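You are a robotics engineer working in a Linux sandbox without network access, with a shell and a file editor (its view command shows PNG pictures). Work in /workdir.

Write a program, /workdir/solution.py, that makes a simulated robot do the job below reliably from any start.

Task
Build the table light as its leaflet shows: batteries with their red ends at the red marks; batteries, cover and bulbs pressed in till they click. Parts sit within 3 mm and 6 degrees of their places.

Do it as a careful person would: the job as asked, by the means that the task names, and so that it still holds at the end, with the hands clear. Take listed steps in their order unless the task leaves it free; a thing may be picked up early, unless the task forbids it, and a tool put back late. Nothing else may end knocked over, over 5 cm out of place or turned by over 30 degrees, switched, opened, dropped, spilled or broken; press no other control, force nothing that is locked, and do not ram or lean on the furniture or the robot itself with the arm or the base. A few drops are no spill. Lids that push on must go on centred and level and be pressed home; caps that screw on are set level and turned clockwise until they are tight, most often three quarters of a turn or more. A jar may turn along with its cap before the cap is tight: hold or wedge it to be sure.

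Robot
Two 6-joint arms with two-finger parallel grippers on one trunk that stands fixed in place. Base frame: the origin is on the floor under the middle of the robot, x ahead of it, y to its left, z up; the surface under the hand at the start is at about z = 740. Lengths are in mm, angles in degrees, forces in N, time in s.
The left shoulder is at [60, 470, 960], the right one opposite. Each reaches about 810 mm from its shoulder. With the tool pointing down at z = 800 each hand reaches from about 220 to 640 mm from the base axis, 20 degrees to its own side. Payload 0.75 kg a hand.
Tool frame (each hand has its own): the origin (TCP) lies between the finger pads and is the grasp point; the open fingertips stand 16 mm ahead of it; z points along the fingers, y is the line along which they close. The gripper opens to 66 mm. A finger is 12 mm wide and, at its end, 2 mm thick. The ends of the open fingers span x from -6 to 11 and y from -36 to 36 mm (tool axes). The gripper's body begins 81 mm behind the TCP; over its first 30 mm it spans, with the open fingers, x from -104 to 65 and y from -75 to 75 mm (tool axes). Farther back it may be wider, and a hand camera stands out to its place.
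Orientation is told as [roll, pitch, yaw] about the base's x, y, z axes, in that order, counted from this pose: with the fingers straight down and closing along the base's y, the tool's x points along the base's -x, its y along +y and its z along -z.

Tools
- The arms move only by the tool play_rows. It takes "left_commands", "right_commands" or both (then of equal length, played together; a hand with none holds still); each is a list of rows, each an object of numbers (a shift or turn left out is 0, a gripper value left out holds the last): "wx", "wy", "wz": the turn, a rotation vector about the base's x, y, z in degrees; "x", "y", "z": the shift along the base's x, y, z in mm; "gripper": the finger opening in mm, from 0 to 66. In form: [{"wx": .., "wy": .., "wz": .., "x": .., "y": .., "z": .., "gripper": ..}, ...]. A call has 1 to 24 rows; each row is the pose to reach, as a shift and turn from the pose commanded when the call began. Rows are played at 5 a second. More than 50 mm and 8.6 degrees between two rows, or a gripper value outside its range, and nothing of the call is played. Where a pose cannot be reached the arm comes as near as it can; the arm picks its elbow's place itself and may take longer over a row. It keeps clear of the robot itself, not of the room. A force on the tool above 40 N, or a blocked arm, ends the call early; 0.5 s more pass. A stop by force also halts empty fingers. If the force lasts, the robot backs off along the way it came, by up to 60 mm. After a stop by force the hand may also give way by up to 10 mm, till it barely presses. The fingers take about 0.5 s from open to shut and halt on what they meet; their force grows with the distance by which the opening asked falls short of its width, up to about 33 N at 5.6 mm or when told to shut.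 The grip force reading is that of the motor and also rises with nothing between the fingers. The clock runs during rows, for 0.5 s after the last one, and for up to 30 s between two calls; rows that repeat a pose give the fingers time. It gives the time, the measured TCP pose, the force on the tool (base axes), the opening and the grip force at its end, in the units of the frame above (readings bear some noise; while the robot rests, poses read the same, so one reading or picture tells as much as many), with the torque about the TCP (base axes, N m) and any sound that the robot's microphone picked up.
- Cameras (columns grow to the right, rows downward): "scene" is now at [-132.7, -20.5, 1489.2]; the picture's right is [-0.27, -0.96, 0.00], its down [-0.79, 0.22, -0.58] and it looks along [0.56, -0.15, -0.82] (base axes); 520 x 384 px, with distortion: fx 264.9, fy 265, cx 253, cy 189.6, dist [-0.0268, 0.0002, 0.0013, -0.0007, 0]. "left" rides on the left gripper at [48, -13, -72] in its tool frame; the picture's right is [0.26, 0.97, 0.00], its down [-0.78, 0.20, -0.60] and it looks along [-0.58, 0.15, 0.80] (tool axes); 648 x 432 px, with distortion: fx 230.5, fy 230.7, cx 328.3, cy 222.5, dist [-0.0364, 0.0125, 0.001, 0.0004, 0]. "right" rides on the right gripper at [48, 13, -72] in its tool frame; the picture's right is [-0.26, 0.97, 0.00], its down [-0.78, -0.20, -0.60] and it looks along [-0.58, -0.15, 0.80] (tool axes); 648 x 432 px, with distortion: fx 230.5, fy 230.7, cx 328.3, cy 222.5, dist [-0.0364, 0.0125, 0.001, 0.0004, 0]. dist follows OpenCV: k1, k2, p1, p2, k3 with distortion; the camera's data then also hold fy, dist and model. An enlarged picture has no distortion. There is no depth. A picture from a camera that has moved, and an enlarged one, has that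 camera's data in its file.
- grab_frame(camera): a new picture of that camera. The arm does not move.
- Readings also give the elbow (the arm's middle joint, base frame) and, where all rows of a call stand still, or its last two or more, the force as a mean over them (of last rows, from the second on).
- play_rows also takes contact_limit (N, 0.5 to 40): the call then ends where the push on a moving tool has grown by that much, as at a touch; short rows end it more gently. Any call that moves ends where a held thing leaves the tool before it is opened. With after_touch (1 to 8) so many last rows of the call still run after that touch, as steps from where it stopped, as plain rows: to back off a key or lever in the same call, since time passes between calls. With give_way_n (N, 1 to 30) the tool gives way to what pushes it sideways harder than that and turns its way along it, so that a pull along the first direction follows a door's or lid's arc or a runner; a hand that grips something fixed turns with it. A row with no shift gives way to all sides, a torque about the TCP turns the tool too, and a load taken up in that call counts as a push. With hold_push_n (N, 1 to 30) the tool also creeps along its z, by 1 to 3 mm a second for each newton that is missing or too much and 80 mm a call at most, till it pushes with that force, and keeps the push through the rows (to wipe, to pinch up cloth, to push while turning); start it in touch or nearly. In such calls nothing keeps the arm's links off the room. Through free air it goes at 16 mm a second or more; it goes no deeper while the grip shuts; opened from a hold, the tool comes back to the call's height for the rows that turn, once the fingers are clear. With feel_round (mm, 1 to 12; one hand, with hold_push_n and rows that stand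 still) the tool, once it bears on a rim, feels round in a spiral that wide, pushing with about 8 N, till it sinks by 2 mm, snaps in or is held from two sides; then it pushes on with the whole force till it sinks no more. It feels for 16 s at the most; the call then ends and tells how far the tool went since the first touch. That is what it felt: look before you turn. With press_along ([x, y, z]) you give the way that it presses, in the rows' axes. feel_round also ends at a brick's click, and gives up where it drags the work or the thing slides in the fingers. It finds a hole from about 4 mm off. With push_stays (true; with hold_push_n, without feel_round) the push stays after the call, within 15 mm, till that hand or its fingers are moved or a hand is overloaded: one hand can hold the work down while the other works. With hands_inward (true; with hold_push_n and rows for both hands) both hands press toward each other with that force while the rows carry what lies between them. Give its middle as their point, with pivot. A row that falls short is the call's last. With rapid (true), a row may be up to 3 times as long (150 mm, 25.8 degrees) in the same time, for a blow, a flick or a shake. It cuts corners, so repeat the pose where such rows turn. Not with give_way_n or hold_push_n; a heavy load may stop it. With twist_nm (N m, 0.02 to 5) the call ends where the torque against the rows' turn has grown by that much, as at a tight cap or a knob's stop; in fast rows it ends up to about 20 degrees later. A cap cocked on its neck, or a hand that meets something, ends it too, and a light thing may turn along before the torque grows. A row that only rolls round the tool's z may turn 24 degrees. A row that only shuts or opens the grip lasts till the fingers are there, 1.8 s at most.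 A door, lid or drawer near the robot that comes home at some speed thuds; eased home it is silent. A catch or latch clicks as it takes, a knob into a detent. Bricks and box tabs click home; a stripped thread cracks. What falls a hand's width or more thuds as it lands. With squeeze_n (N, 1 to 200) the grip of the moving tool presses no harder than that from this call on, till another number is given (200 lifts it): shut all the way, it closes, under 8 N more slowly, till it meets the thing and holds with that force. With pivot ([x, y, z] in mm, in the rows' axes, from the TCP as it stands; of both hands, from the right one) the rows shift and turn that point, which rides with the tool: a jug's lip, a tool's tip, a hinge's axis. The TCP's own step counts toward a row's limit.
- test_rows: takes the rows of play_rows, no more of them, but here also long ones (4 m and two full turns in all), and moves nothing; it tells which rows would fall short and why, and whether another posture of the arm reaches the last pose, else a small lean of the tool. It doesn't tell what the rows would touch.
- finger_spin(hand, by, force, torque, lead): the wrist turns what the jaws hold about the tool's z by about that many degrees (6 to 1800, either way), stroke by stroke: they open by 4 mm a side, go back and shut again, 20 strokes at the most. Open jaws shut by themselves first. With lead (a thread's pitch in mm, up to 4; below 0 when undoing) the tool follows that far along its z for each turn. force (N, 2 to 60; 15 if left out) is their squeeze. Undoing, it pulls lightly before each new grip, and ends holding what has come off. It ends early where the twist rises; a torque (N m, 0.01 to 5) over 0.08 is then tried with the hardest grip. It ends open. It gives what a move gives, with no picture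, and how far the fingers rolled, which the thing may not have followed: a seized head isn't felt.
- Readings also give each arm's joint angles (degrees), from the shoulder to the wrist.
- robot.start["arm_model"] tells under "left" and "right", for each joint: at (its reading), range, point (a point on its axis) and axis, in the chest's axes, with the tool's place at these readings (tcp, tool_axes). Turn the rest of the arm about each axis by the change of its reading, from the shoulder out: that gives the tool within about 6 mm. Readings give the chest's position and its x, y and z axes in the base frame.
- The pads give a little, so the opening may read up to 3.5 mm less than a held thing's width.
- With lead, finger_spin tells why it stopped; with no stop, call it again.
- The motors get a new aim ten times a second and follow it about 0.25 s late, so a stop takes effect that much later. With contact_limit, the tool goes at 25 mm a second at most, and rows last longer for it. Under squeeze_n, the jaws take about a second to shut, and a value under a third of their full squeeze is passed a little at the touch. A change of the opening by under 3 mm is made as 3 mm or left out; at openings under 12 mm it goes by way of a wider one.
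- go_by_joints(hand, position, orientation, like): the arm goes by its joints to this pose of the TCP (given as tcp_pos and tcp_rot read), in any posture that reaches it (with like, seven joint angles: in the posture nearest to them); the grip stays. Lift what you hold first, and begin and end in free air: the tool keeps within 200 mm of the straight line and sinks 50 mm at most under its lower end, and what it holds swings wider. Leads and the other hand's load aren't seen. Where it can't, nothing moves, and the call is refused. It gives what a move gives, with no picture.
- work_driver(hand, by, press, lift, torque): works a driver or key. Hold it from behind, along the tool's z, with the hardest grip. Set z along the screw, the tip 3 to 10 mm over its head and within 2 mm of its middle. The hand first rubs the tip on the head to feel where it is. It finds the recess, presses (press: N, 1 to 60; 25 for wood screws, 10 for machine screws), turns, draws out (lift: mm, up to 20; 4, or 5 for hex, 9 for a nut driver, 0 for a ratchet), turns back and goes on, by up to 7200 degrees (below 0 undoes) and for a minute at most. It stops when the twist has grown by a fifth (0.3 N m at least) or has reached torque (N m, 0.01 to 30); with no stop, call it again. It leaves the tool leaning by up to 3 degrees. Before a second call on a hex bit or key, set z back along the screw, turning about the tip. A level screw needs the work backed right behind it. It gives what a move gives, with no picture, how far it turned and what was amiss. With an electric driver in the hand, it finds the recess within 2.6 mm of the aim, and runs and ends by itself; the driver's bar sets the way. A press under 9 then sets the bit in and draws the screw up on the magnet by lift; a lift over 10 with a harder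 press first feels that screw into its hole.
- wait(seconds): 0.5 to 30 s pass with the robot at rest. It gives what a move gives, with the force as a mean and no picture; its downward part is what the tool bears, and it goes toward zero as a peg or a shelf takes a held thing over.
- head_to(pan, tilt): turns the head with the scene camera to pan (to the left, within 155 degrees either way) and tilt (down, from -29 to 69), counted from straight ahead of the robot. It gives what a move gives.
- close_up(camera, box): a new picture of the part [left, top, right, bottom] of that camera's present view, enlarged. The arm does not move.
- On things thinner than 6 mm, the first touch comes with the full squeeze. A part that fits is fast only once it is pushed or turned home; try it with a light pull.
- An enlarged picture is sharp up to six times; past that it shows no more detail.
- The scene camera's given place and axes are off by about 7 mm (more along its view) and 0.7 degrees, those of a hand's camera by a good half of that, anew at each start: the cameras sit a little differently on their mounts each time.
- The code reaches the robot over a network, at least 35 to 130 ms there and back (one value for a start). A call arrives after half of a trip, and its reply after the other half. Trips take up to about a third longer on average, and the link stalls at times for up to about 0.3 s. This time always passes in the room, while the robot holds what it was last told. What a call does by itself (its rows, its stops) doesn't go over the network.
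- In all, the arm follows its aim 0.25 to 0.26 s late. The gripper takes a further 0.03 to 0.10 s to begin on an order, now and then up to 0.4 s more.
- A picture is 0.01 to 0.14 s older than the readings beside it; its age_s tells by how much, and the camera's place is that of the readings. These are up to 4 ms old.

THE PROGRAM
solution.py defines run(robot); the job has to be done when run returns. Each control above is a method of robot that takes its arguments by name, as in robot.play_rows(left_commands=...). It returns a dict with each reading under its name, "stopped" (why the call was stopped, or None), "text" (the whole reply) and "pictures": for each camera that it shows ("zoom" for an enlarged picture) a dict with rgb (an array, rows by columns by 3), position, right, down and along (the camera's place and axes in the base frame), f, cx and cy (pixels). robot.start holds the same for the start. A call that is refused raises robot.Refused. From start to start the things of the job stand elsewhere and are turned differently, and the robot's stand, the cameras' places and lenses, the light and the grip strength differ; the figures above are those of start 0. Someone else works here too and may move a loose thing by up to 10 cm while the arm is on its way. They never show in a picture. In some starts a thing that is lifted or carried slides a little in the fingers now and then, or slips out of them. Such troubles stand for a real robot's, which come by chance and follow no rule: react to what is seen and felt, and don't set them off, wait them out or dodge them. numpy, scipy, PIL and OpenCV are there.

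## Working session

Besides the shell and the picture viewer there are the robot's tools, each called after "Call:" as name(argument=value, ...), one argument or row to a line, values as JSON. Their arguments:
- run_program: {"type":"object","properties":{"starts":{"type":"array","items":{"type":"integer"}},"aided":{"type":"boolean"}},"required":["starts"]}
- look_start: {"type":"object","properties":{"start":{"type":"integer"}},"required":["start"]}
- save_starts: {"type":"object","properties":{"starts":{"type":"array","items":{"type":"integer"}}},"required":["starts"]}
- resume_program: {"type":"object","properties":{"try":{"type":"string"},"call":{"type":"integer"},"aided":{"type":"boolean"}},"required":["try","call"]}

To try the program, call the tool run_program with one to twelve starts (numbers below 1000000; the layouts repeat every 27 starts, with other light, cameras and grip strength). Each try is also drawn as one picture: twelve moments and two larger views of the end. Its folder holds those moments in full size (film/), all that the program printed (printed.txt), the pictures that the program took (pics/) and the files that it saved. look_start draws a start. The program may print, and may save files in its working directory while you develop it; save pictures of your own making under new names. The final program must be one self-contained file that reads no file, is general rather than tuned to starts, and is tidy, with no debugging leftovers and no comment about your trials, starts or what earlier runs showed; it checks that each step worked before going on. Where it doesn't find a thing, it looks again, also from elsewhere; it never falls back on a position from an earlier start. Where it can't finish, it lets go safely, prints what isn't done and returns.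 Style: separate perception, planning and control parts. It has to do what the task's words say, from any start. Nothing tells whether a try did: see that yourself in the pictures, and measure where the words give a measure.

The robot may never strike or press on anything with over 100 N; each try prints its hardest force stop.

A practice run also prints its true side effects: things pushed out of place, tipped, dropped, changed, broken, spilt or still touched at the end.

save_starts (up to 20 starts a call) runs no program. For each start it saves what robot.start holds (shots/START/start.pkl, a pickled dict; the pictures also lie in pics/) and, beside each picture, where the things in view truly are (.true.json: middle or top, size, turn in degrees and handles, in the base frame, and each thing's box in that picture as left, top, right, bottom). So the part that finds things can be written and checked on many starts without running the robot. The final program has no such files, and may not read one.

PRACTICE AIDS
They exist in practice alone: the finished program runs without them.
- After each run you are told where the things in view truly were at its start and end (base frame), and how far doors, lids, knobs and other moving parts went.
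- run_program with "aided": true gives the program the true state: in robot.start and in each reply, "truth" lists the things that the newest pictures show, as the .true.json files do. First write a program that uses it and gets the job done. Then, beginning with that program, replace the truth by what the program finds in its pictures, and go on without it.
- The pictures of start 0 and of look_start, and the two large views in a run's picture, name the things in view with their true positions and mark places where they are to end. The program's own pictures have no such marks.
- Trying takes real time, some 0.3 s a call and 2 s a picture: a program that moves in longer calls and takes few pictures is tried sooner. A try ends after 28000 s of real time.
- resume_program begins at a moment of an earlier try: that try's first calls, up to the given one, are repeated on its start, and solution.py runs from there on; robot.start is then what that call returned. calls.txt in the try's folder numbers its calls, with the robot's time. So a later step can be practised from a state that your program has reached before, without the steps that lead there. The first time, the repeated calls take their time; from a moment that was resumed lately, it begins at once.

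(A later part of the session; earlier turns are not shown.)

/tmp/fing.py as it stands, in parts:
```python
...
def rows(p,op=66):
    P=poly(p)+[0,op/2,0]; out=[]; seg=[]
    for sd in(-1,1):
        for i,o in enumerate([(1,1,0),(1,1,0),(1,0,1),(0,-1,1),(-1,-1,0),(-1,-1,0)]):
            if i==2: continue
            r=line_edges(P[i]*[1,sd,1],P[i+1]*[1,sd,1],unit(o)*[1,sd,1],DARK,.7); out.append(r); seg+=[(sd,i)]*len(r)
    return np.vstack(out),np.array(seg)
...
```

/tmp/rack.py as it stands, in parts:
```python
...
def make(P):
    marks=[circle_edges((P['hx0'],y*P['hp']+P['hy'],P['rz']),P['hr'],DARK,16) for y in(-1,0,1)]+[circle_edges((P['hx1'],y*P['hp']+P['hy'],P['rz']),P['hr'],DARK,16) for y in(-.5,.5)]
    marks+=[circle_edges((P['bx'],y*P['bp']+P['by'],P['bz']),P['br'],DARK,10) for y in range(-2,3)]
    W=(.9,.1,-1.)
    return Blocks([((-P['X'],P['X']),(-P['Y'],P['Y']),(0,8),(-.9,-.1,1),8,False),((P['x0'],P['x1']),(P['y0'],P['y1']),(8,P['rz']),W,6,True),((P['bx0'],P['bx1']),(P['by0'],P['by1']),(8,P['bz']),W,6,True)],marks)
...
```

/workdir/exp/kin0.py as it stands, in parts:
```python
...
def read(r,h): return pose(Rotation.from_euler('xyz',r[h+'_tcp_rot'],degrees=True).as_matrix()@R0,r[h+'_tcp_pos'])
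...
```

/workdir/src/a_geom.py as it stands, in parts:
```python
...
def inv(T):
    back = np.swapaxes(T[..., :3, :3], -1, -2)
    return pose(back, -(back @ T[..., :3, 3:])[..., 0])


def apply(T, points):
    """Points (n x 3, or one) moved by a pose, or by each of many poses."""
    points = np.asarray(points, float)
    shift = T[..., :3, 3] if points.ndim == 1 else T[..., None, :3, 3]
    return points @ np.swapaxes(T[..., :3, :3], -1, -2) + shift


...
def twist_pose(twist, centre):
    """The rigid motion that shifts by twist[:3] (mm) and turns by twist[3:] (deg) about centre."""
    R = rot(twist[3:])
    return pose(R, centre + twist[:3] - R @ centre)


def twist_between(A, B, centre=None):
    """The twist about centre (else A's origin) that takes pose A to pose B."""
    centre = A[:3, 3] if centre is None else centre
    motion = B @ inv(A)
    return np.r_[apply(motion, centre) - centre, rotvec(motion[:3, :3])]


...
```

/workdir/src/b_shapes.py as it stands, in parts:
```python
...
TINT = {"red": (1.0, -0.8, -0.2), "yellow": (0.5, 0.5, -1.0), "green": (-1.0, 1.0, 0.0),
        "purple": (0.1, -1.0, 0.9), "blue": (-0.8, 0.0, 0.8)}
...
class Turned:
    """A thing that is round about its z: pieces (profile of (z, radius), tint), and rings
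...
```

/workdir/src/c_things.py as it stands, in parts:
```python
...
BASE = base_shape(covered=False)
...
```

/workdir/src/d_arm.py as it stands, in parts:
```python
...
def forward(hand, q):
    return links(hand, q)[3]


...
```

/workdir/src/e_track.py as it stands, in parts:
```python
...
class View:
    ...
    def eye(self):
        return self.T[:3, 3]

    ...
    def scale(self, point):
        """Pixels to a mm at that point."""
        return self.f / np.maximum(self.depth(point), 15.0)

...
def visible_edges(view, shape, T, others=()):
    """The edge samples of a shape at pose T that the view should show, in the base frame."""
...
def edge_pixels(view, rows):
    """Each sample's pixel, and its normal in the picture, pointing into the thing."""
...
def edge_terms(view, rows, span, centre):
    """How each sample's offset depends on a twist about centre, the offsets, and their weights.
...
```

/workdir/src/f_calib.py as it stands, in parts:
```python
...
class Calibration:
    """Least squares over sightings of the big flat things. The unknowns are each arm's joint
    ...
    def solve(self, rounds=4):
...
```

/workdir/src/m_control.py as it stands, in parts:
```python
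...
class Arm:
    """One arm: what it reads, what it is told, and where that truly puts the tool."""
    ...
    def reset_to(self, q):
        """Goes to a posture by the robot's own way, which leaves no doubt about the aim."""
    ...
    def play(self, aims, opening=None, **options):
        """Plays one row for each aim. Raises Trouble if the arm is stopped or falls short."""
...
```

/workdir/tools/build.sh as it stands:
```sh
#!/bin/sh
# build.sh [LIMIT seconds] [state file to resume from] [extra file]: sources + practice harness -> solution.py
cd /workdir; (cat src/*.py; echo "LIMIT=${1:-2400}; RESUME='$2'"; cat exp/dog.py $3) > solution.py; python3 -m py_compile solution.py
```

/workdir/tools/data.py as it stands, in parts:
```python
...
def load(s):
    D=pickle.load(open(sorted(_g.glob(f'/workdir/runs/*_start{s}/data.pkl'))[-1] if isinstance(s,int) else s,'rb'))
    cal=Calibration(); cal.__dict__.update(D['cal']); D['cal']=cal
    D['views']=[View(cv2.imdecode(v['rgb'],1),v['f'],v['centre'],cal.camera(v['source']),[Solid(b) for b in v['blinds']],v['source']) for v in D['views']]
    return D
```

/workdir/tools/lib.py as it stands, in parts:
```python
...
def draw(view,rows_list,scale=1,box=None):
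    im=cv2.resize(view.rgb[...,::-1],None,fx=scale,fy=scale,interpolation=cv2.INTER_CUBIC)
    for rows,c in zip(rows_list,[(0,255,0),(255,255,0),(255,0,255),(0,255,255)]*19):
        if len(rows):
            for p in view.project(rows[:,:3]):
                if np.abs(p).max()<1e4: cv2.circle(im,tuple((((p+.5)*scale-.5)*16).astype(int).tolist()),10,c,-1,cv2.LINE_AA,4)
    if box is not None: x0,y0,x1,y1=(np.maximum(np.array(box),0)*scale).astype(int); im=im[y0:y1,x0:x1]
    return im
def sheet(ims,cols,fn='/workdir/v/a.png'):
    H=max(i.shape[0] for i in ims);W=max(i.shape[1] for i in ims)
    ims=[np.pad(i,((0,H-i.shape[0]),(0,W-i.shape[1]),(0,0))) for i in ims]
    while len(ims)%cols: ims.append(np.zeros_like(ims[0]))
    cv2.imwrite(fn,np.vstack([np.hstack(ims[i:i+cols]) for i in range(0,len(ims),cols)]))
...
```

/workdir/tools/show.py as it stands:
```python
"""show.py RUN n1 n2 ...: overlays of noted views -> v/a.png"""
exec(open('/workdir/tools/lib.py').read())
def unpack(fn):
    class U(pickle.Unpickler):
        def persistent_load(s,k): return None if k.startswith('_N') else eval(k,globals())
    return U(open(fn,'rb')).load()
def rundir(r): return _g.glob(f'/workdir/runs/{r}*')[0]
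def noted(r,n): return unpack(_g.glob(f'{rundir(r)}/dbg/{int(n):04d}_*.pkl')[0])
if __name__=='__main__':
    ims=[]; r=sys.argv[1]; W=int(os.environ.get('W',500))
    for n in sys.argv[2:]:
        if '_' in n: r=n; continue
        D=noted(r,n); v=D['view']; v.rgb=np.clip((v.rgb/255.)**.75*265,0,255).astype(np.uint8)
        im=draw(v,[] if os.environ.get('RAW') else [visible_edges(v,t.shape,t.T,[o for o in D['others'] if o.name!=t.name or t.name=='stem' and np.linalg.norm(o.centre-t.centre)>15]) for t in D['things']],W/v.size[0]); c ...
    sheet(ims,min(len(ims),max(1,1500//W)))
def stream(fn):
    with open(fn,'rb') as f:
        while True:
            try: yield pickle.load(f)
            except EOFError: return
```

```bash
cd /workdir; python3 - <<'E'
exec(open('tools/lib.py').read())
np.set_printoptions(precision=2,suppress=True,linewidth=200,floatmode='fixed',sign=' ')
L=pickle.load(open('runs/016_start8/L.pkl','rb'))
p=None
for tag,aim,q,T in L:
    print(f'{tag:5s}','lag',aim-q,'tw',twist_between(forward('left',q),T))
E
```

```text
x     lag [-0.05 -0.43 -1.11  0.26 -0.01  0.23] tw [ 3.56 -6.11  9.58 -1.40 -0.61  0.38]
x     lag [-0.10 -0.42 -1.05  0.29  0.07  0.17] tw [ 3.56 -5.41  9.17 -1.30 -0.51  0.37]
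x     lag [-0.16 -0.39 -1.08  0.29  0.08  0.11] tw [ 4.06 -5.21  9.08 -1.30 -0.51  0.37]
x     lag [-0.20 -0.35 -1.08  0.23  0.03  0.09] tw [ 4.56 -5.01  8.78 -1.29 -0.58  0.36]
x     lag [-0.25 -0.48 -0.99  0.23  0.09  0.04] tw [ 4.76 -4.42  9.48 -1.28 -0.57  0.36]
x     lag [-0.29 -0.43 -1.07  0.23  0.14 -0.00] tw [ 5.17 -4.32  9.38 -1.26 -0.56  0.36]
x     lag [-0.34 -0.37 -1.18  0.23  0.21 -0.04] tw [ 5.67 -4.32  9.38 -1.25 -0.56  0.35]
x     lag [-0.33 -0.38 -1.19  0.22  0.16 -0.12] tw [ 5.76 -4.51  9.48 -1.31 -0.61  0.28]
x     lag [-0.35 -0.55 -1.03  0.23  0.17 -0.14] tw [ 5.56 -4.01 10.28 -1.31 -0.60  0.27]
x     lag [-0.32 -0.51 -1.09  0.20  0.11 -0.20] tw [ 5.66 -4.42 10.18 -1.36 -0.68  0.18]
z     lag [-0.35 -0.56 -1.08  0.25  0.16 -0.22] tw [ 5.66 -4.31 10.68 -1.40 -0.64  0.20]
z     lag [-0.34 -0.62 -1.10  0.25  0.24 -0.20] tw [ 5.56 -4.31 11.28 -1.39 -0.63  0.20]
z     lag [-0.32 -0.68 -1.11  0.24  0.32 -0.17] tw [ 5.36 -4.32 11.88 -1.38 -0.63  0.19]
z     lag [-0.30 -0.70 -1.18  0.20  0.45 -0.13] tw [ 5.25 -4.31 12.37 -1.33 -0.63  0.18]
z     lag [-0.27 -0.80 -1.15  0.14  0.27 -0.09] tw [ 5.56 -4.91 13.17 -1.50 -0.81  0.19]
z     lag [-0.29 -0.84 -1.18  0.20  0.38 -0.10] tw [ 5.46 -4.81 13.67 -1.50 -0.74  0.20]
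z     lag [-0.27 -0.89 -1.12  0.17  0.24 -0.08] tw [ 5.56 -5.01 13.87 -1.59 -0.84  0.21]
z     lag [-0.26 -0.92 -1.14  0.17  0.30 -0.07] tw [ 5.46 -5.01 14.18 -1.57 -0.83  0.21]
r5    lag [-0.26 -0.83 -1.28  0.16  0.51 -0.06] tw [ 5.36 -4.91 14.08 -1.45 -0.74  0.19]
r5    lag [-0.29 -0.75 -1.02  0.06  0.11 -0.02] tw [ 5.76 -4.31 11.97 -1.41 -0.86  0.27]
r5    lag [-0.29 -0.65 -1.17  0.05  0.33 -0.01] tw [ 5.66 -4.21 11.88 -1.29 -0.77  0.24]
r5    lag [-0.27 -0.64 -0.82  0.06 -0.29  0.03] tw [ 5.76 -4.41 10.08 -1.47 -0.93  0.36]
r5    lag [-0.27 -0.56 -0.97  0.05 -0.08  0.04] tw [ 5.66 -4.30  9.98 -1.35 -0.84  0.34]
r5    lag [-0.25 -0.44 -1.17  0.01  0.22  0.08] tw [ 5.46 -4.20  9.87 -1.17 -0.74  0.30]
r5    lag [-0.25 -0.35 -1.34  0.00  0.46  0.09] tw [ 5.36 -4.10  9.87 -1.04 -0.64  0.27]
r5    lag [-0.25 -0.36 -1.34  0.02  0.19  0.08] tw [ 5.86 -4.91  9.97 -1.27 -0.80  0.31]
r5    lag [-0.25 -0.27 -1.48  0.02  0.40  0.09] tw [ 5.76 -4.81  9.87 -1.15 -0.71  0.28]
r5    lag [-0.24 -0.40 -1.26 -0.01  0.10  0.09] tw [ 5.86 -4.81  9.88 -1.28 -0.85  0.31]
r5    lag [-0.24 -0.26 -1.49  0.01  0.43  0.10] tw [ 5.65 -4.70  9.78 -1.11 -0.69  0.28]
r5    lag [-0.21 -0.45 -1.05  0.00 -0.00  0.09] tw [ 5.26 -4.41  9.37 -1.24 -0.82  0.30]
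r5    lag [-0.20 -0.39 -1.18  0.00  0.20  0.10] tw [ 5.05 -4.31  9.38 -1.13 -0.73  0.27]
r5    lag [-0.21 -0.50 -0.90 -0.01 -0.10  0.05] tw [ 5.06 -4.12  9.08 -1.24 -0.84  0.27]
r5    lag [-0.19 -0.40 -1.09 -0.04  0.18  0.09] tw [ 4.86 -4.01  9.08 -1.07 -0.75  0.24]
r5    lag [-0.20 -0.30 -1.26 -0.03  0.41  0.09] tw [ 4.76 -3.91  8.98 -0.95 -0.63  0.21]
wz    lag [-0.21 -0.44 -1.08  0.03  0.05  0.23] tw [ 5.06 -4.42  9.38 -1.21 -0.76  0.44]
wz    lag [-0.20 -0.50 -0.95  0.02 -0.07  0.36] tw [ 4.96 -4.31  9.28 -1.22 -0.79  0.57]
wz    lag [-0.19 -0.54 -0.87  0.02 -0.12  0.55] tw [ 4.86 -4.22  9.28 -1.21 -0.78  0.76]
wz    lag [-0.20 -0.84 -0.53 -0.01 -0.46  0.24] tw [ 5.06 -4.12 10.37 -1.47 -1.02  0.51]
wz    lag [-0.22 -0.86 -0.48  0.05 -0.49  0.41] tw [ 4.96 -4.02 10.27 -1.47 -0.95  0.72]
wz    lag [-0.18 -0.90 -0.40  0.13  0.01  0.23] tw [ 3.26 -2.71 10.37 -1.12 -0.59  0.45]
wz    lag [-0.18 -0.93 -0.37  0.13 -0.03  0.43] tw [ 3.26 -2.72 10.48 -1.12 -0.59  0.65]
wz    lag [-0.17 -0.97 -0.30  0.13 -0.24  0.13] tw [ 3.46 -3.11 10.48 -1.30 -0.72  0.38]
wz    lag [-0.17 -1.00 -0.26  0.13 -0.28  0.32] tw [ 3.46 -3.11 10.58 -1.30 -0.73  0.58]
wz    lag [-0.15 -1.02 -0.23  0.12 -0.32  0.46] tw [ 3.36 -3.21 10.58 -1.30 -0.74  0.69]
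wz    lag [-0.11 -1.04 -0.22 -0.07  0.03  0.44] tw [ 2.86 -2.01 10.68 -0.93 -0.69  0.52]
wz    lag [-0.11 -1.05 -0.22 -0.08  0.02  0.65] tw [ 2.86 -2.11 10.78 -0.93 -0.69  0.71]
wx    lag [-0.07 -0.96 -0.43 -0.18  0.23  0.76] tw [ 2.86 -2.22 10.88 -0.78 -0.70  0.72]
wx    lag [-0.03 -0.84 -0.67 -0.05 -0.07  0.10] tw [ 3.46 -4.31 11.08 -1.28 -0.91  0.12]
wx    lag [ 0.01 -0.73 -0.91 -0.19  0.20  0.23] tw [ 3.46 -4.31 11.08 -1.08 -0.91  0.12]
wx    lag [ 0.04 -0.59 -1.16  0.10  0.30  0.33] tw [ 2.86 -5.61 11.17 -1.23 -0.69  0.27]
wx    lag [ 0.07 -0.67 -0.89 -0.05 -0.06  0.19] tw [ 2.96 -5.41 10.48 -1.29 -0.92  0.10]
wx    lag [ 0.11 -0.59 -1.05 -0.18  0.19  0.31] tw [ 2.86 -5.21 10.48 -1.08 -0.91  0.10]
wx    lag [ 0.16 -0.59 -1.02  0.05  0.28  0.42] tw [ 1.56 -5.52 10.48 -1.09 -0.65  0.23]
wx    lag [ 0.20 -0.48 -1.24 -0.08  0.55  0.54] tw [ 1.56 -5.42 10.48 -0.89 -0.65  0.22]
wx    lag [ 0.24 -0.67 -0.91 -0.22  0.02  0.32] tw [ 1.96 -5.72 10.47 -1.15 -1.01  0.01]
wx    lag [ 0.28 -0.50 -1.20  0.03  0.21  0.31] tw [ 1.26 -6.81 10.47 -1.23 -0.77  0.01]
wx    lag [ 0.31 -0.41 -1.37 -0.09  0.45  0.43] tw [ 1.16 -6.61 10.47 -1.02 -0.76  0.01]
wx    lag [ 0.33 -0.56 -1.06 -0.19  0.15  0.49] tw [ 1.16 -6.31 10.27 -1.08 -0.93  0.07]
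loop  lag [ 0.30 -0.57 -0.91 -0.18  0.01  0.42] tw [ 1.26 -5.91  9.57 -1.08 -0.92  0.06]
loop  lag [ 0.31 -0.58 -0.89 -0.21  0.09  0.44] tw [ 1.06 -5.61  9.58 -0.99 -0.90  0.04]
loop  lag [ 0.29 -0.62 -0.84 -0.19  0.01  0.41] tw [ 1.26 -5.61  9.68 -1.06 -0.92  0.06]
loop  lag [ 0.29 -0.62 -0.79 -0.22  0.02  0.41] tw [ 1.16 -5.31  9.48 -0.99 -0.91  0.05]
loop  lag [ 0.22 -0.61 -0.81 -0.18  0.15  0.34] tw [ 1.36 -4.80  9.47 -0.93 -0.81  0.03]
loop  lag [ 0.22 -0.63 -0.79 -0.21  0.04  0.34] tw [ 1.66 -5.01  9.57 -1.01 -0.91  0.04]
loopr lag [ 0.16 -1.43  0.10  0.20 -0.18  0.15] tw [-0.14 -3.71 12.78 -1.34 -0.66  0.08]
loopr lag [ 0.15 -1.59  0.50  0.13 -0.68  0.13] tw [ 0.25 -3.51 12.28 -1.52 -0.88  0.11]
loopr lag [ 0.14 -1.60 -0.18  0.17  0.10 -0.08] tw [ 0.56 -4.31 15.78 -1.51 -0.79 -0.19]
loopr lag [ 0.15 -1.60 -0.15  0.14 -0.07 -0.08] tw [ 0.86 -4.61 15.58 -1.60 -0.89 -0.17]
loopr lag [ 0.16 -1.61 -0.05 -0.14 -0.25  0.01] tw [ 1.56 -4.21 14.98 -1.51 -1.16 -0.17]
loopr lag [ 0.15 -1.62 -0.23 -0.11  0.08  0.01] tw [ 1.46 -4.12 16.08 -1.43 -1.06 -0.19]
far   lag [ 0.14 -2.05 -1.27 -0.13  0.28  0.40] tw [ 4.16 -8.02 24.98 -2.42 -1.73  0.18]
far   lag [ 0.13 -0.68 -0.44  0.00  0.25 -0.03] tw [ 0.46 -2.92  8.47 -0.74 -0.46 -0.19]
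far   lag [ 0.13 -1.88 -1.85 -0.17  0.74  0.45] tw [ 4.86 -8.81 26.27 -2.37 -1.72  0.16]
far   lag [ 0.15 -0.53 -0.35 -0.01  0.09  0.05] tw [ 0.16 -2.81  6.58 -0.65 -0.42 -0.12]
far   lag [ 0.11 -1.89 -1.11 -0.14  0.22  0.43] tw [ 3.96 -7.10 22.77 -2.20 -1.61  0.24]
far   lag [ 0.14 -0.52  0.03 -0.00 -0.08 -0.00] tw [-0.44 -1.61  4.68 -0.48 -0.32 -0.13]
```

```bash
cd /workdir; cat > exp/tiny.py <<'E'
def _run(robot):
    c=Calibration(); a=Arm(robot,'left',c); L=[]; a.reset_to(np.array([57.,40,72,10,65,60]))
    def go(tag,d,w):
        g=a.aim+d; a.play([g+w*np.eye(6)[5],g]); L.append((tag+str(w),a.aim.copy(),a.q.copy(),np.delete(a.reply['left_joint angles'],2),a.force))
    for w in (.7,1.2):
      for k in range(2): go('zero',0,w)
      for j in (1,2,4):
        e=np.eye(6)[j]; go('pre',1.5*e,w)
        for k in range(6): go(f'up{j}_',.12*e,w)
        for k in range(7): go(f'dn{j}_',-(.3 if j<4 else .12)*e,w)
    pickle.dump(L,open('L.pkl','wb'))
E
tools/build.sh 600 "" exp/tiny.py
```

```text
(no output)
```

Call:
run_program(
  starts=[8],
  aided=true,
)

```text
start 8: the program ran to its end; ended at 88 s after 89 calls; force stops 0; side effects: none; picture: runs/017_start8/film.png
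truly, at the start (base frame, mm): table light base middle [356.0, 19.0, 761.0], turned -162.0 degrees; short stem middle [247.0, 172.0, 770.0], turned -43.0 degrees; red shade middle [224.0, -147.0, 764.0], turned -179.0 degrees; medium stem middle [432.0, 217.0, 765.0], turned -106.0 degrees; yellow shade middle [530.0, -211.0, 768.0], turned 111.0 degrees; tall stem middle [245.0, 407.0, 798.0], turned -180.0 degrees; green shade middle [404.0, -300.0, 768.0], turned 44.0 degrees; medium stem middle [221.0, 244.0, 780.0], turned 131.0 degrees; purple shade middle [474.0, -284.0, 768.0], turned -79.0 degrees; short stem middle [506.0, 298.0, 778.0], turned 163.0 degrees; blue shade middle [482.0, -117.0, 768.0], turned 89.0 degrees; push-in bulb middle [397.0, 431.0, 755.0], turned -102.0 degrees; push-in bulb middle [307.0, 171.0, 747.0], turned 174.0 degrees; push-in bulb middle [399.0, 318.0, 755.0], turned -131.0 degrees; push-in bulb middle [533.0, 345.0, 755.0], turned -5.0 degrees; battery middle [599.0, 331.0, 747.0], turned 108.0 degrees
truly, at the end (base frame, mm): table light base middle [406.0, -13.0, 761.0], turned -162.0 degrees; short stem middle [247.0, 172.0, 770.0], turned -43.0 degrees; red shade middle [224.0, -147.0, 764.0], turned -179.0 degrees; medium stem middle [432.0, 217.0, 765.0], turned -106.0 degrees; yellow shade middle [530.0, -211.0, 768.0], turned 111.0 degrees; tall stem middle [245.0, 407.0, 798.0], turned -180.0 degrees; green shade middle [404.0, -300.0, 768.0], turned 44.0 degrees; medium stem middle [221.0, 244.0, 780.0], turned 131.0 degrees; purple shade middle [474.0, -284.0, 768.0], turned -79.0 degrees; short stem middle [506.0, 298.0, 778.0], turned 163.0 degrees; blue shade middle [482.0, -117.0, 768.0], turned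 89.0 degrees; push-in bulb middle [397.0, 431.0, 755.0], turned -102.0 degrees; push-in bulb middle [306.0, 170.0, 747.0], turned -122.0 degrees; push-in bulb middle [399.0, 318.0, 755.0], turned -131.0 degrees; push-in bulb middle [533.0, 345.0, 755.0], turned -5.0 degrees; battery middle [599.0, 331.0, 747.0], turned 108.0 degrees
```

```bash
cd /workdir; python3 - <<'E'
import pickle,numpy as np
np.set_printoptions(precision=2,suppress=True,linewidth=200,floatmode='fixed',sign=' ')
L=pickle.load(open('runs/017_start8/L.pkl','rb'))
p=None
for tag,aim,q,raw,f in L:
    if p is not None: print(f'{tag:8s}','dq',(q-p[2])[[1,2,4,5]],'lag',(aim-q)[[1,2,4,5]])
    p=(tag,aim,q)
E
```

```text
zero0.7  dq [ 0.01 -0.01  0.00 -0.01] lag [-0.69 -0.64 -0.16 -0.06]
pre0.7   dq [ 1.32 -0.02  0.03  0.15] lag [-0.51 -0.62 -0.18 -0.21]
up1_0.7  dq [ 0.17  0.06  0.16  0.05] lag [-0.56 -0.68 -0.35 -0.26]
up1_0.7  dq [ 0.08 -0.03 -0.20  0.00] lag [-0.52 -0.65 -0.15 -0.26]
up1_0.7  dq [-0.00  0.03 -0.22 -0.01] lag [-0.40 -0.68  0.07 -0.24]
up1_0.7  dq [ 0.03 -0.05 -0.13 -0.01] lag [-0.31 -0.63  0.20 -0.23]
up1_0.7  dq [ 0.37 -0.06  0.35 -0.03] lag [-0.56 -0.57 -0.15 -0.20]
up1_0.7  dq [ 0.13  0.01  0.01 -0.02] lag [-0.57 -0.58 -0.16 -0.18]
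dn1_0.7  dq [ 0.02 -0.07  0.07  0.05] lag [-0.89 -0.51 -0.23 -0.23]
dn1_0.7  dq [ 0.03 -0.06  0.07  0.13] lag [-1.22 -0.45 -0.30 -0.36]
dn1_0.7  dq [-0.03  0.03 -0.06 -0.19] lag [-1.49 -0.48 -0.24 -0.17]
dn1_0.7  dq [ 0.00 -0.03  0.04  0.00] lag [-1.79 -0.45 -0.28 -0.17]
dn1_0.7  dq [-0.07 -0.02 -0.27  0.04] lag [-2.02 -0.43 -0.00 -0.22]
dn1_0.7  dq [-0.02 -0.02  0.40  0.06] lag [-2.31 -0.41 -0.40 -0.27]
dn1_0.7  dq [-0.58 -0.02 -0.57 -0.10] lag [-2.02 -0.39  0.16 -0.17]
pre0.7   dq [-0.05  1.39 -0.12  0.03] lag [-1.97 -0.28  0.28 -0.20]
up2_0.7  dq [-0.02  0.05  0.45  0.13] lag [-1.95 -0.21 -0.16 -0.33]
up2_0.7  dq [-0.08  0.13 -0.27 -0.02] lag [-1.87 -0.22  0.11 -0.31]
up2_0.7  dq [ 0.06 -0.11  0.41 -0.05] lag [-1.93  0.02 -0.30 -0.26]
up2_0.7  dq [-0.04  0.62 -0.73  0.20] lag [-1.88 -0.48  0.43 -0.46]
up2_0.7  dq [-0.03  0.01  0.54 -0.11] lag [-1.85 -0.37 -0.11 -0.35]
up2_0.7  dq [-0.02  0.01 -0.02  0.03] lag [-1.83 -0.26 -0.08 -0.38]
dn2_0.7  dq [-0.01 -0.02  0.14 -0.07] lag [-1.82 -0.54 -0.22 -0.31]
dn2_0.7  dq [ 0.01 -0.02 -0.15 -0.06] lag [-1.83 -0.82 -0.07 -0.25]
dn2_0.7  dq [-0.07 -0.06 -0.10 -0.05] lag [-1.77 -1.05  0.03 -0.20]
dn2_0.7  dq [-0.04 -0.73  0.49  0.04] lag [-1.73 -0.63 -0.46 -0.24]
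dn2_0.7  dq [ 0.04 -0.08 -0.18  0.20] lag [-1.77 -0.85 -0.28 -0.44]
dn2_0.7  dq [-0.02 -0.25 -0.15 -0.24] lag [-1.75 -0.90 -0.14 -0.20]
dn2_0.7  dq [-0.00 -0.38  0.04  0.09] lag [-1.74 -0.82 -0.18 -0.29]
pre0.7   dq [-0.04 -0.03  1.23 -0.13] lag [-1.71 -0.79  0.09 -0.16]
up4_0.7  dq [-0.04  0.08  0.27  0.19] lag [-1.66 -0.87 -0.05 -0.34]
up4_0.7  dq [ 0.03 -0.21  0.38 -0.03] lag [-1.69 -0.66 -0.32 -0.31]
up4_0.7  dq [ 0.01 -0.07  0.05  0.01] lag [-1.69 -0.58 -0.25 -0.32]
up4_0.7  dq [-0.02 -0.00  0.02 -0.03] lag [-1.67 -0.58 -0.14 -0.29]
up4_0.7  dq [-0.03  0.05 -0.06  0.09] lag [-1.64 -0.63  0.04 -0.38]
up4_0.7  dq [-0.00 -0.02  0.01 -0.06] lag [-1.64 -0.61  0.15 -0.32]
dn4_0.7  dq [-0.02 -0.00  0.02  0.00] lag [-1.61 -0.61  0.01 -0.32]
dn4_0.7  dq [-0.01 -0.02  0.02  0.01] lag [-1.60 -0.59 -0.12 -0.33]
dn4_0.7  dq [-0.03 -0.04  0.00  0.04] lag [-1.58 -0.55 -0.25 -0.36]
dn4_0.7  dq [ 0.00 -0.05  0.07  0.01] lag [-1.58 -0.50 -0.44 -0.37]
dn4_0.7  dq [-0.04  0.04 -0.40 -0.11] lag [-1.54 -0.54 -0.16 -0.26]
dn4_0.7  dq [ 0.01 -0.05  0.18 -0.11] lag [-1.55 -0.49 -0.46 -0.15]
dn4_0.7  dq [ 0.01 -0.02 -0.32  0.04] lag [-1.55 -0.46 -0.27 -0.20]
zero1.2  dq [-0.01 -0.02 -0.46  0.44] lag [-1.54 -0.45  0.19 -0.64]
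zero1.2  dq [-0.01  0.01  0.29 -0.22] lag [-1.53 -0.45 -0.10 -0.42]
pre1.2   dq [ 0.45  0.02  0.08 -0.19] lag [-0.49 -0.47 -0.17 -0.23]
up1_1.2  dq [ 0.04  0.11 -0.52  0.06] lag [-0.40 -0.58  0.34 -0.29]
up1_1.2  dq [ 0.31 -0.02  0.50  0.05] lag [-0.59 -0.56 -0.16 -0.34]
up1_1.2  dq [ 0.17  0.02  0.06  0.07] lag [-0.64 -0.58 -0.22 -0.41]
up1_1.2  dq [ 0.11 -0.01 -0.10 -0.00] lag [-0.63 -0.57 -0.11 -0.40]
up1_1.2  dq [ 0.14  0.03 -0.30  0.06] lag [-0.65 -0.60  0.18 -0.46]
up1_1.2  dq [ 0.01 -0.03 -0.03 -0.21] lag [-0.53 -0.57  0.21 -0.25]
dn1_1.2  dq [ 0.01  0.03  0.51 -0.07] lag [-0.85 -0.60 -0.30 -0.18]
dn1_1.2  dq [ 0.01 -0.02 -0.11  0.16] lag [-1.15 -0.58 -0.19 -0.35]
dn1_1.2  dq [-0.02 -0.04 -0.13 -0.01] lag [-1.44 -0.54 -0.06 -0.34]
dn1_1.2  dq [-0.01 -0.02  0.07  0.02] lag [-1.72 -0.53 -0.14 -0.36]
dn1_1.2  dq [ 0.02 -0.08  0.37 -0.11] lag [-2.04 -0.45 -0.51 -0.25]
dn1_1.2  dq [-0.37  0.06 -0.67 -0.02] lag [-1.97 -0.51  0.16 -0.23]
dn1_1.2  dq [-0.27 -0.05  0.36  0.11] lag [-2.00 -0.46 -0.20 -0.34]
pre1.2   dq [-0.10  1.16 -0.26 -0.14] lag [-1.91 -0.13  0.06 -0.20]
up2_1.2  dq [-0.06  0.14  0.08  0.32] lag [-1.85 -0.15 -0.02 -0.52]
up2_1.2  dq [ 0.04  0.33 -0.30 -0.16] lag [-1.90 -0.35  0.28 -0.36]
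up2_1.2  dq [-0.08  0.09  0.22 -0.06] lag [-1.82 -0.32  0.06 -0.30]
up2_1.2  dq [ 0.02  0.14  0.11  0.08] lag [-1.83 -0.34 -0.05 -0.38]
up2_1.2  dq [-0.01 -0.02  0.14 -0.08] lag [-1.83 -0.21 -0.19 -0.30]
up2_1.2  dq [-0.07  0.09 -0.14 -0.34] lag [-1.76 -0.17 -0.05  0.05]
dn2_1.2  dq [ 0.02 -0.05  0.03  0.37] lag [-1.78 -0.42 -0.08 -0.32]
dn2_1.2  dq [-0.03  0.01  0.14 -0.28] lag [-1.75 -0.74 -0.22 -0.04]
dn2_1.2  dq [-0.02  0.00 -0.46 -0.13] lag [-1.73 -1.04  0.24  0.09]
dn2_1.2  dq [ 0.01 -0.48  0.03  0.53] lag [-1.74 -0.86  0.21 -0.44]
dn2_1.2  dq [-0.02 -0.01 -0.06 -0.24] lag [-1.72 -1.15  0.27 -0.20]
dn2_1.2  dq [-0.03 -0.23  0.04  0.09] lag [-1.69 -1.22  0.23 -0.29]
dn2_1.2  dq [-0.01 -0.58  0.34  0.11] lag [-1.68 -0.94 -0.11 -0.40]
pre1.2   dq [-0.01 -0.05  1.48  0.02] lag [-1.67 -0.89 -0.09 -0.41]
up4_1.2  dq [ 0.00 -0.09  0.11 -0.31] lag [-1.68 -0.80 -0.08 -0.10]
up4_1.2  dq [-0.02  0.03 -0.01  0.11] lag [-1.66 -0.84  0.05 -0.21]
up4_1.2  dq [-0.02 -0.02  0.18 -0.07] lag [-1.64 -0.82 -0.01 -0.14]
up4_1.2  dq [-0.01 -0.10  0.32  0.14] lag [-1.62 -0.71 -0.21 -0.28]
up4_1.2  dq [-0.02 -0.23  0.50  0.00] lag [-1.60 -0.49 -0.58 -0.28]
up4_1.2  dq [-0.02 -0.01 -0.12  0.08] lag [-1.58 -0.48 -0.35 -0.37]
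dn4_1.2  dq [-0.02 -0.01 -0.39 -0.19] lag [-1.56 -0.46 -0.08 -0.18]
dn4_1.2  dq [-0.00 -0.01  0.03  0.06] lag [-1.55 -0.46 -0.23 -0.24]
dn4_1.2  dq [ 0.02 -0.03 -0.19  0.01] lag [-1.58 -0.43 -0.16 -0.26]
dn4_1.2  dq [-0.05  0.04 -0.43 -0.04] lag [-1.53 -0.47  0.16 -0.22]
dn4_1.2  dq [-0.00  0.00  0.07  0.20] lag [-1.52 -0.47 -0.04 -0.42]
dn4_1.2  dq [ 0.02 -0.07 -0.34  0.05] lag [-1.54 -0.40  0.18 -0.47]
dn4_1.2  dq [-0.05  0.06 -0.12 -0.22] lag [-1.50 -0.46  0.17 -0.24]
```

```bash
cd /workdir
RAW=1 W=740 python3 tools/show.py 014 26 37 53 41; cat src/h_paint.py | sed -n 1,141p
```

```text
# ======================================================================================
# Perception, part 4: telling things by their colours
# ======================================================================================

# Each paint's colour, in a light in which the mats read (1, 1, 1), and its range of brightness.
PAINTS = {"mat": ((1.0, 1.0, 1.0), 0.58, 1.5), "wood": ((0.88, 0.71, 0.51), 0.3, 1.4),
          "walnut": ((0.76, 0.56, 0.38), 0.1, 1.1), "black": ((1.0, 1.0, 1.0), 0.02, 0.46),
          "yellow": ((0.68, 0.5, 0.12), 0.25, 1.6), "glass": ((1.0, 0.94, 0.8), 0.75, 1.6),
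          "collar": ((0.26, 0.35, 0.27), 0.1, 0.5), "red": ((0.8, 0.19, 0.14), 0.25, 1.4),
          "green": ((0.23, 0.58, 0.26), 0.25, 1.2), "purple": ((0.56, 0.26, 0.69), 0.25, 1.2),
          "blue": ((0.22, 0.36, 0.76), 0.2, 1.3)}
PAINT = {name: i for i, name in enumerate(PAINTS)}
LEVELS = 64
UNSEEN = LEVELS ** 3


def paint_table():
    """For each colour code, how likely it is each paint. The last code, UNSEEN, is none of them."""
    level = 1.6 * ((np.arange(LEVELS, dtype=np.float32) + 0.5) / LEVELS) ** 2
    rgb = np.stack(np.meshgrid(level, level, level, indexing="ij"), axis=-1).reshape(-1, 3)
    hue, bright = rgb / rgb.sum(axis=1, keepdims=True), np.log(rgb.max(axis=1))
    likely = []
    for colour, dim, light in PAINTS.values():
        own = np.array(colour, np.float32) / sum(colour)
        width = 0.012 + 0.17 * np.linalg.norm(own - 1 / 3) + 0.005 / (rgb.max(axis=1) + 0.05)
        off = ((hue - own) ** 2).sum(axis=1) / width ** 2
        off += (np.maximum(np.maximum(np.log(dim) - bright, bright - np.log(light)), 0) / 0.1) ** 2
        likely.append((1 + off / 6) ** -8)
    likely = np.array(likely, np.float32).T
    return np.vstack([likely / (likely.sum(axis=1, keepdims=True) + 1e-5), np.zeros(len(PAINTS), np.float32)])


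PAINT_TABLE = paint_table()


class Painting:
    """A view as colour codes, white-balanced on points whose colours are known, with the depth
    at which the scenery ends its sight."""

    def __init__(self, view, points, colours, scenery):
        self.view, seen = view, view.shows(points)
        picture = view.blurred()
        if seen.sum() > 20:
            white = np.median(sample(picture, view.project(points[seen])[None])[0] / colours[seen], axis=0)
        else:
            white = picture.mean(axis=(0, 1)) / PAINTS["wood"][0]
        level = np.minimum(np.sqrt(picture / (1.6 * np.maximum(white, 1))) * LEVELS, LEVELS - 1)
        self.codes = level.astype(np.int32) @ np.array([LEVELS ** 2, LEVELS, 1], np.int32)
        self.codes[view.rgb.max(axis=2) == 0] = UNSEEN
        self.codes[[0, -1]] = self.codes[:, [0, -1]] = UNSEEN
        for blind in view.blinds:
            self._blank(apply(view.T, blind.corners))
        pixels = np.stack(np.meshgrid(*(np.arange(2, size + 4, 4) for size in view.size)), axis=-1)
        far = view.eye + 2000 * view.ray(pixels.reshape(-1, 2))
        met = [solid.met_at(apply(inv(thing.T), far), apply(inv(thing.T), view.eye), 0.0)
               for thing in scenery for solid in thing.shape.solids[:3]]
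        self.depth = 2000 * np.min(met, axis=0).reshape(pixels.shape[:2])

    def _blank(self, corners):
        outline = cv2.convexHull(np.clip(self.view.project(corners), -2e4, 2e4).astype(np.int32))
        cv2.fillConvexPoly(self.codes, outline, UNSEEN)

    def blank(self, thing, solids=None, swell=1.5):
        """Takes what a known thing covers out of the picture."""
        if self.view.depth(apply(thing.T, thing.corners)).min() > 10:
            for solid in solids or thing.shape.solids:
                outward = np.sign(solid.corners - solid.corners.mean(axis=0))
                self._blank(apply(thing.T, solid.corners + swell * outward))

    def share(self, *paints):
        return PAINT_TABLE[:, [PAINT[paint] for paint in paints]].sum(axis=1)[self.codes]

    def codes_at(self, points):
        u, v = np.moveaxis(np.clip(self.view.project(points) + 0.5, 0, self.view.size - 1).astype(int), -1, 0)
        return np.where(self.view.depth(points) < self.depth[v // 4, u // 4] + 14, self.codes[v, u], UNSEEN)


def far_apart(points, count):
    """So many of the points, spread evenly among them."""
    away, chosen = -np.linalg.norm(points - points.mean(axis=0), axis=1), []
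    for i in range(count):
        chosen.append(points[away.argmax()])
        from_it = np.linalg.norm(points - chosen[-1], axis=1)
        away = np.minimum(away, from_it) if i else from_it
    return np.array(chosen)


class Stencil:
    """The paints that a turned shape shows, for each ten degrees between its axis and the line of
    sight: spots (along the axis as seen, across it, toward the eye) on each piece and round it."""

    def __init__(self, shape, paints, hollow=0.0):
        self.shape = shape
        own = sorted({PAINT[paint] for paint in paints if paint})
        self.table = np.c_[PAINT_TABLE[:, own], 1 - PAINT_TABLE[:, own].sum(axis=1)]
        self.column = np.repeat(np.arange(len(own) + 1), 18)
        pieces = np.array([own.index(PAINT[paint]) if paint else len(own) + 1 for paint in paints] + [-1])
        sides = [self._side(angle, pieces, len(own), hollow) for angle in np.radians(np.arange(5, 180, 10))]
        self.spots, self.weights = (np.array(part, np.float32) for part in zip(*sides))

    def _side(self, angle, pieces, count, hollow):
        sin, cos, origin = np.sin(angle), np.cos(angle), np.array([30, 30])
        drawn = np.full((60, 140), -1, np.int32)
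        for i, solid in list(enumerate(self.shape.solids))[::1 if cos > 0 else -1]:
            flat = solid.corners @ np.array([[-cos, 0, sin], [0, 1, 0]]).T + origin
            cv2.fillConvexPoly(drawn, cv2.convexHull(np.round(flat).astype(np.int32)), i)
        away = cv2.distanceTransform((drawn < 0).astype(np.uint8), cv2.DIST_L2, 3)
        v, u = np.mgrid[:60, :140] - origin[:, None, None]
        through = np.all([np.hypot((u - z * sin) / cos, v) < hollow for z in (0, self.shape.length)], axis=0)
        inner = [cv2.distanceTransform(((pieces[drawn] == i) & ~through).astype(np.uint8), cv2.DIST_L2, 3)
                 for i in range(count)]
        masks = [depth > np.clip(depth.max() - 1, 1, 2.2) for depth in inner]
        spots, weights = [], []
        for mask in masks + [(away > 3) & (away < 6)]:
            every = np.c_[u[mask], v[mask]] if mask.any() else np.zeros((1, 2))
            chosen = far_apart(every, 18)
            depth = np.clip(chosen[:, 0] / sin, 0, self.shape.length) * cos if sin > 0.5 else \
                np.full(18, self.shape.length * max(cos, 0))
            spots.append(np.c_[chosen, depth])
            weights.append(np.full(18, min(np.sqrt(mask.sum()), 12.0)))
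        return np.vstack(spots), np.concatenate(weights) / np.sum(weights)

    def likeness(self, paintings, origins, axes):
        """How well the shape at each origin and axis agrees with the paintings, from 0 to 1."""
        hits = np.full((len(axes), self.column.max() + 1), 0.03, np.float32)
        seen = np.full_like(hits, 0.07)
        for painting in paintings:
            eye = painting.view.eye
            sight = unit(eye - origins - axes * self.shape.length / 2)
            cos = (sight * axes).sum(axis=1, keepdims=True)
            along = unit(axes - cos * sight)
            side = (np.degrees(np.arccos(np.clip(cos[:, 0], -0.999, 0.999))) / 10).astype(int)
            points = origins[:, None] + self.spots[side] @ np.stack([along, np.cross(sight, along), sight], axis=1)
            codes = painting.codes_at(points)
            weight = self.weights[side] * (codes != UNSEEN)
            hits += (weight * self.table[codes, self.column]).reshape(len(axes), -1, 18).sum(axis=2)
            seen += weight.reshape(len(axes), -1, 18).sum(axis=2)
        share, weight = hits / seen, np.sqrt(seen[:, :-1])
        return share[:, -1] * np.exp((weight * np.log(share[:, :-1])).sum(axis=1) / weight.sum(axis=1))
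```

View /workdir/v/a.png

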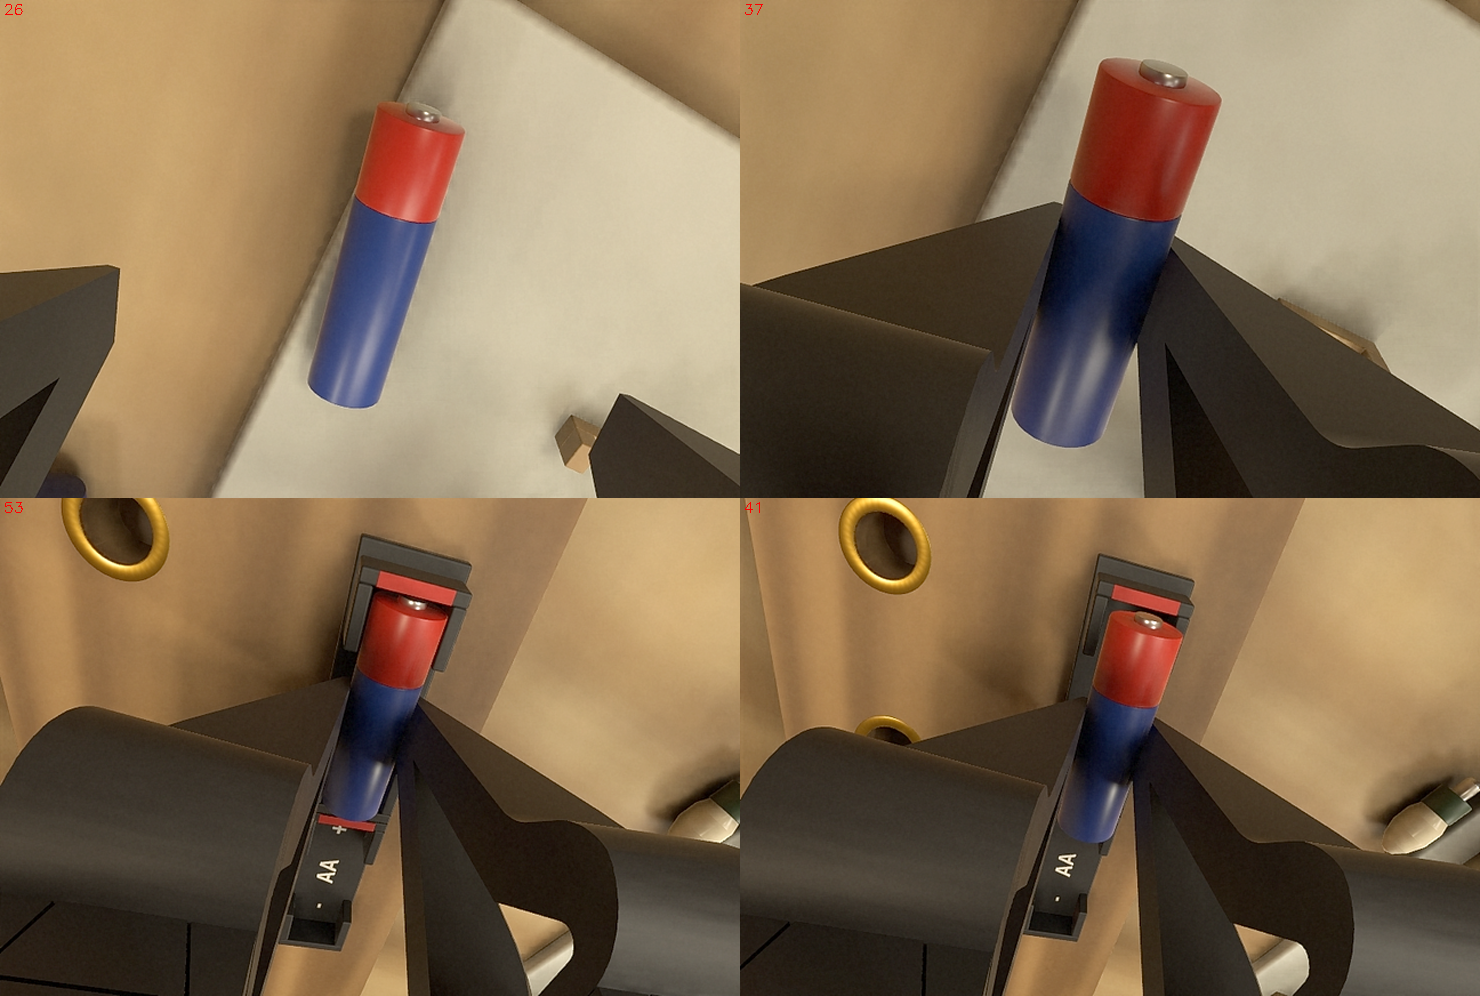

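```bash
cd /workdir; cat > tools/shapefit.py <<'E'
exec(open('/workdir/tools/show.py').read().replace("if __name__=='__main__':","if 0:"))
from scipy.optimize import least_squares
def shapefit(make,p0,obs,rounds=5,span=1.0,free=None):
    """obs: list of (view,T,others). Fits params and one pose per obs. returns params, poses"""
    p=np.array(p0,float); Ts=[T for _,T,_ in obs]
    for it in range(rounds):
        sp=max(span*(2 if it<2 else 1),.5); sh=make(*p); rowsets=[]; A=[];b=[]
        for k,(v,_,oth) in enumerate(obs):
            T=Ts[k]; rows=visible_edges(v,sh,T,oth); c=apply(T,np.zeros(3))
            J,off,mer=edge_terms(v,rows,sp,c); px,nrm=edge_pixels(v,rows); spx=max(2.,sp*v.scale(c)); Jp=[]
            for i in range(len(p)):
                d=p.copy(); d[i]+=.1; r2=visible_edges(v,make(*d),T,oth); p2,n2=edge_pixels(v,r2)
                cost=np.linalg.norm(rows[:,None,:3]-r2[None,:,:3],axis=2)+3*np.linalg.norm(rows[:,None,6:]-r2[None,:,6:],axis=2); j=cost.argmin(1)
                m=((p2[j]-px)*(nrm+n2[j])/2).sum(1)/.1/spx; m[np.abs(m*spx/v.scale(c))>2.5]=0; Jp.append(m)
            row=np.zeros((len(off),len(p)+6*len(obs))); row[:,:len(p)]=np.array(Jp).T; row[:,len(p)+6*k:len(p)+6*k+6]=J
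            w=np.sqrt(mer/(1+(off/.4)**2)**2); A.append(row*w[:,None]); b.append(off*w)
        A=np.vstack(A); b=np.concatenate(b); x=np.linalg.solve(A.T@A+np.diag([.05]*len(p)+[.002]*6*len(obs)),A.T@b)
        p+=x[:len(p)]
        for k in range(len(obs)): Ts[k]=twist_pose(x[len(p)+6*k:][:6],Ts[k][:3,3])@Ts[k]
    return p,Ts
E
python3 - <<'E'
exec(open('/workdir/tools/shapefit.py').read())
D=[noted('014',n) for n in (26,37,41,53)]
def mk(L,m,r=7.0): return Turned([([(0, r), (m, r)], TINT["blue"]), ([(m, r), (L, r)], TINT["red"])],[(m, r, (0.8, 0.0, -0.8), (0, -1))], step=1.0)
obs=[(d['view'],d['things'][0].T,()) for d in D]
p,Ts=shapefit(mk,[49,35.5],obs,7); print(p)
for T,d in zip(Ts,D): print(apply(T,[0,0,p[0]/2]),T[:3,2],d['things'][0].centre)
for n,T in ((42,Ts[2]),(54,Ts[3])):
    B=noted('014',n)['things'][0].T; print('in base',apply(inv(B)@T,[[0,0,0],[0,0,p[0]]]))
st=unpack('runs/014_start8/dbg/state_53.pkl') if 0 else None
sheet([draw(d['view'],[visible_edges(d['view'],mk(*p),T)]+([visible_edges(d['view'],BASE,noted('014',54)['things'][0].T)] if d is D[3] else []),1.15) for d,T in zip(D,Ts)],2)
E
```

```text
[48.73 35.56]
[570.55 224.53 752.12] [ 0.19 -0.98 -0.  ] [570.5  224.47 751.35]
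[567.59 226.59 790.33] [ 0.21 -0.98  0.02] [566.83 227.52 787.97]
[320.59  33.2  794.81] [-0.96 -0.29  0.02] [321.45  33.91 792.55]
[322.08  34.62 779.72] [-0.96 -0.27  0.01] [322.65  35.14 778.  ]
in base [[  5.75 -26.63  53.62]
 [ 54.46 -26.37  55.1 ]]
in base [[  2.96 -26.34  39.17]
 [ 51.67 -27.51  39.59]]
```

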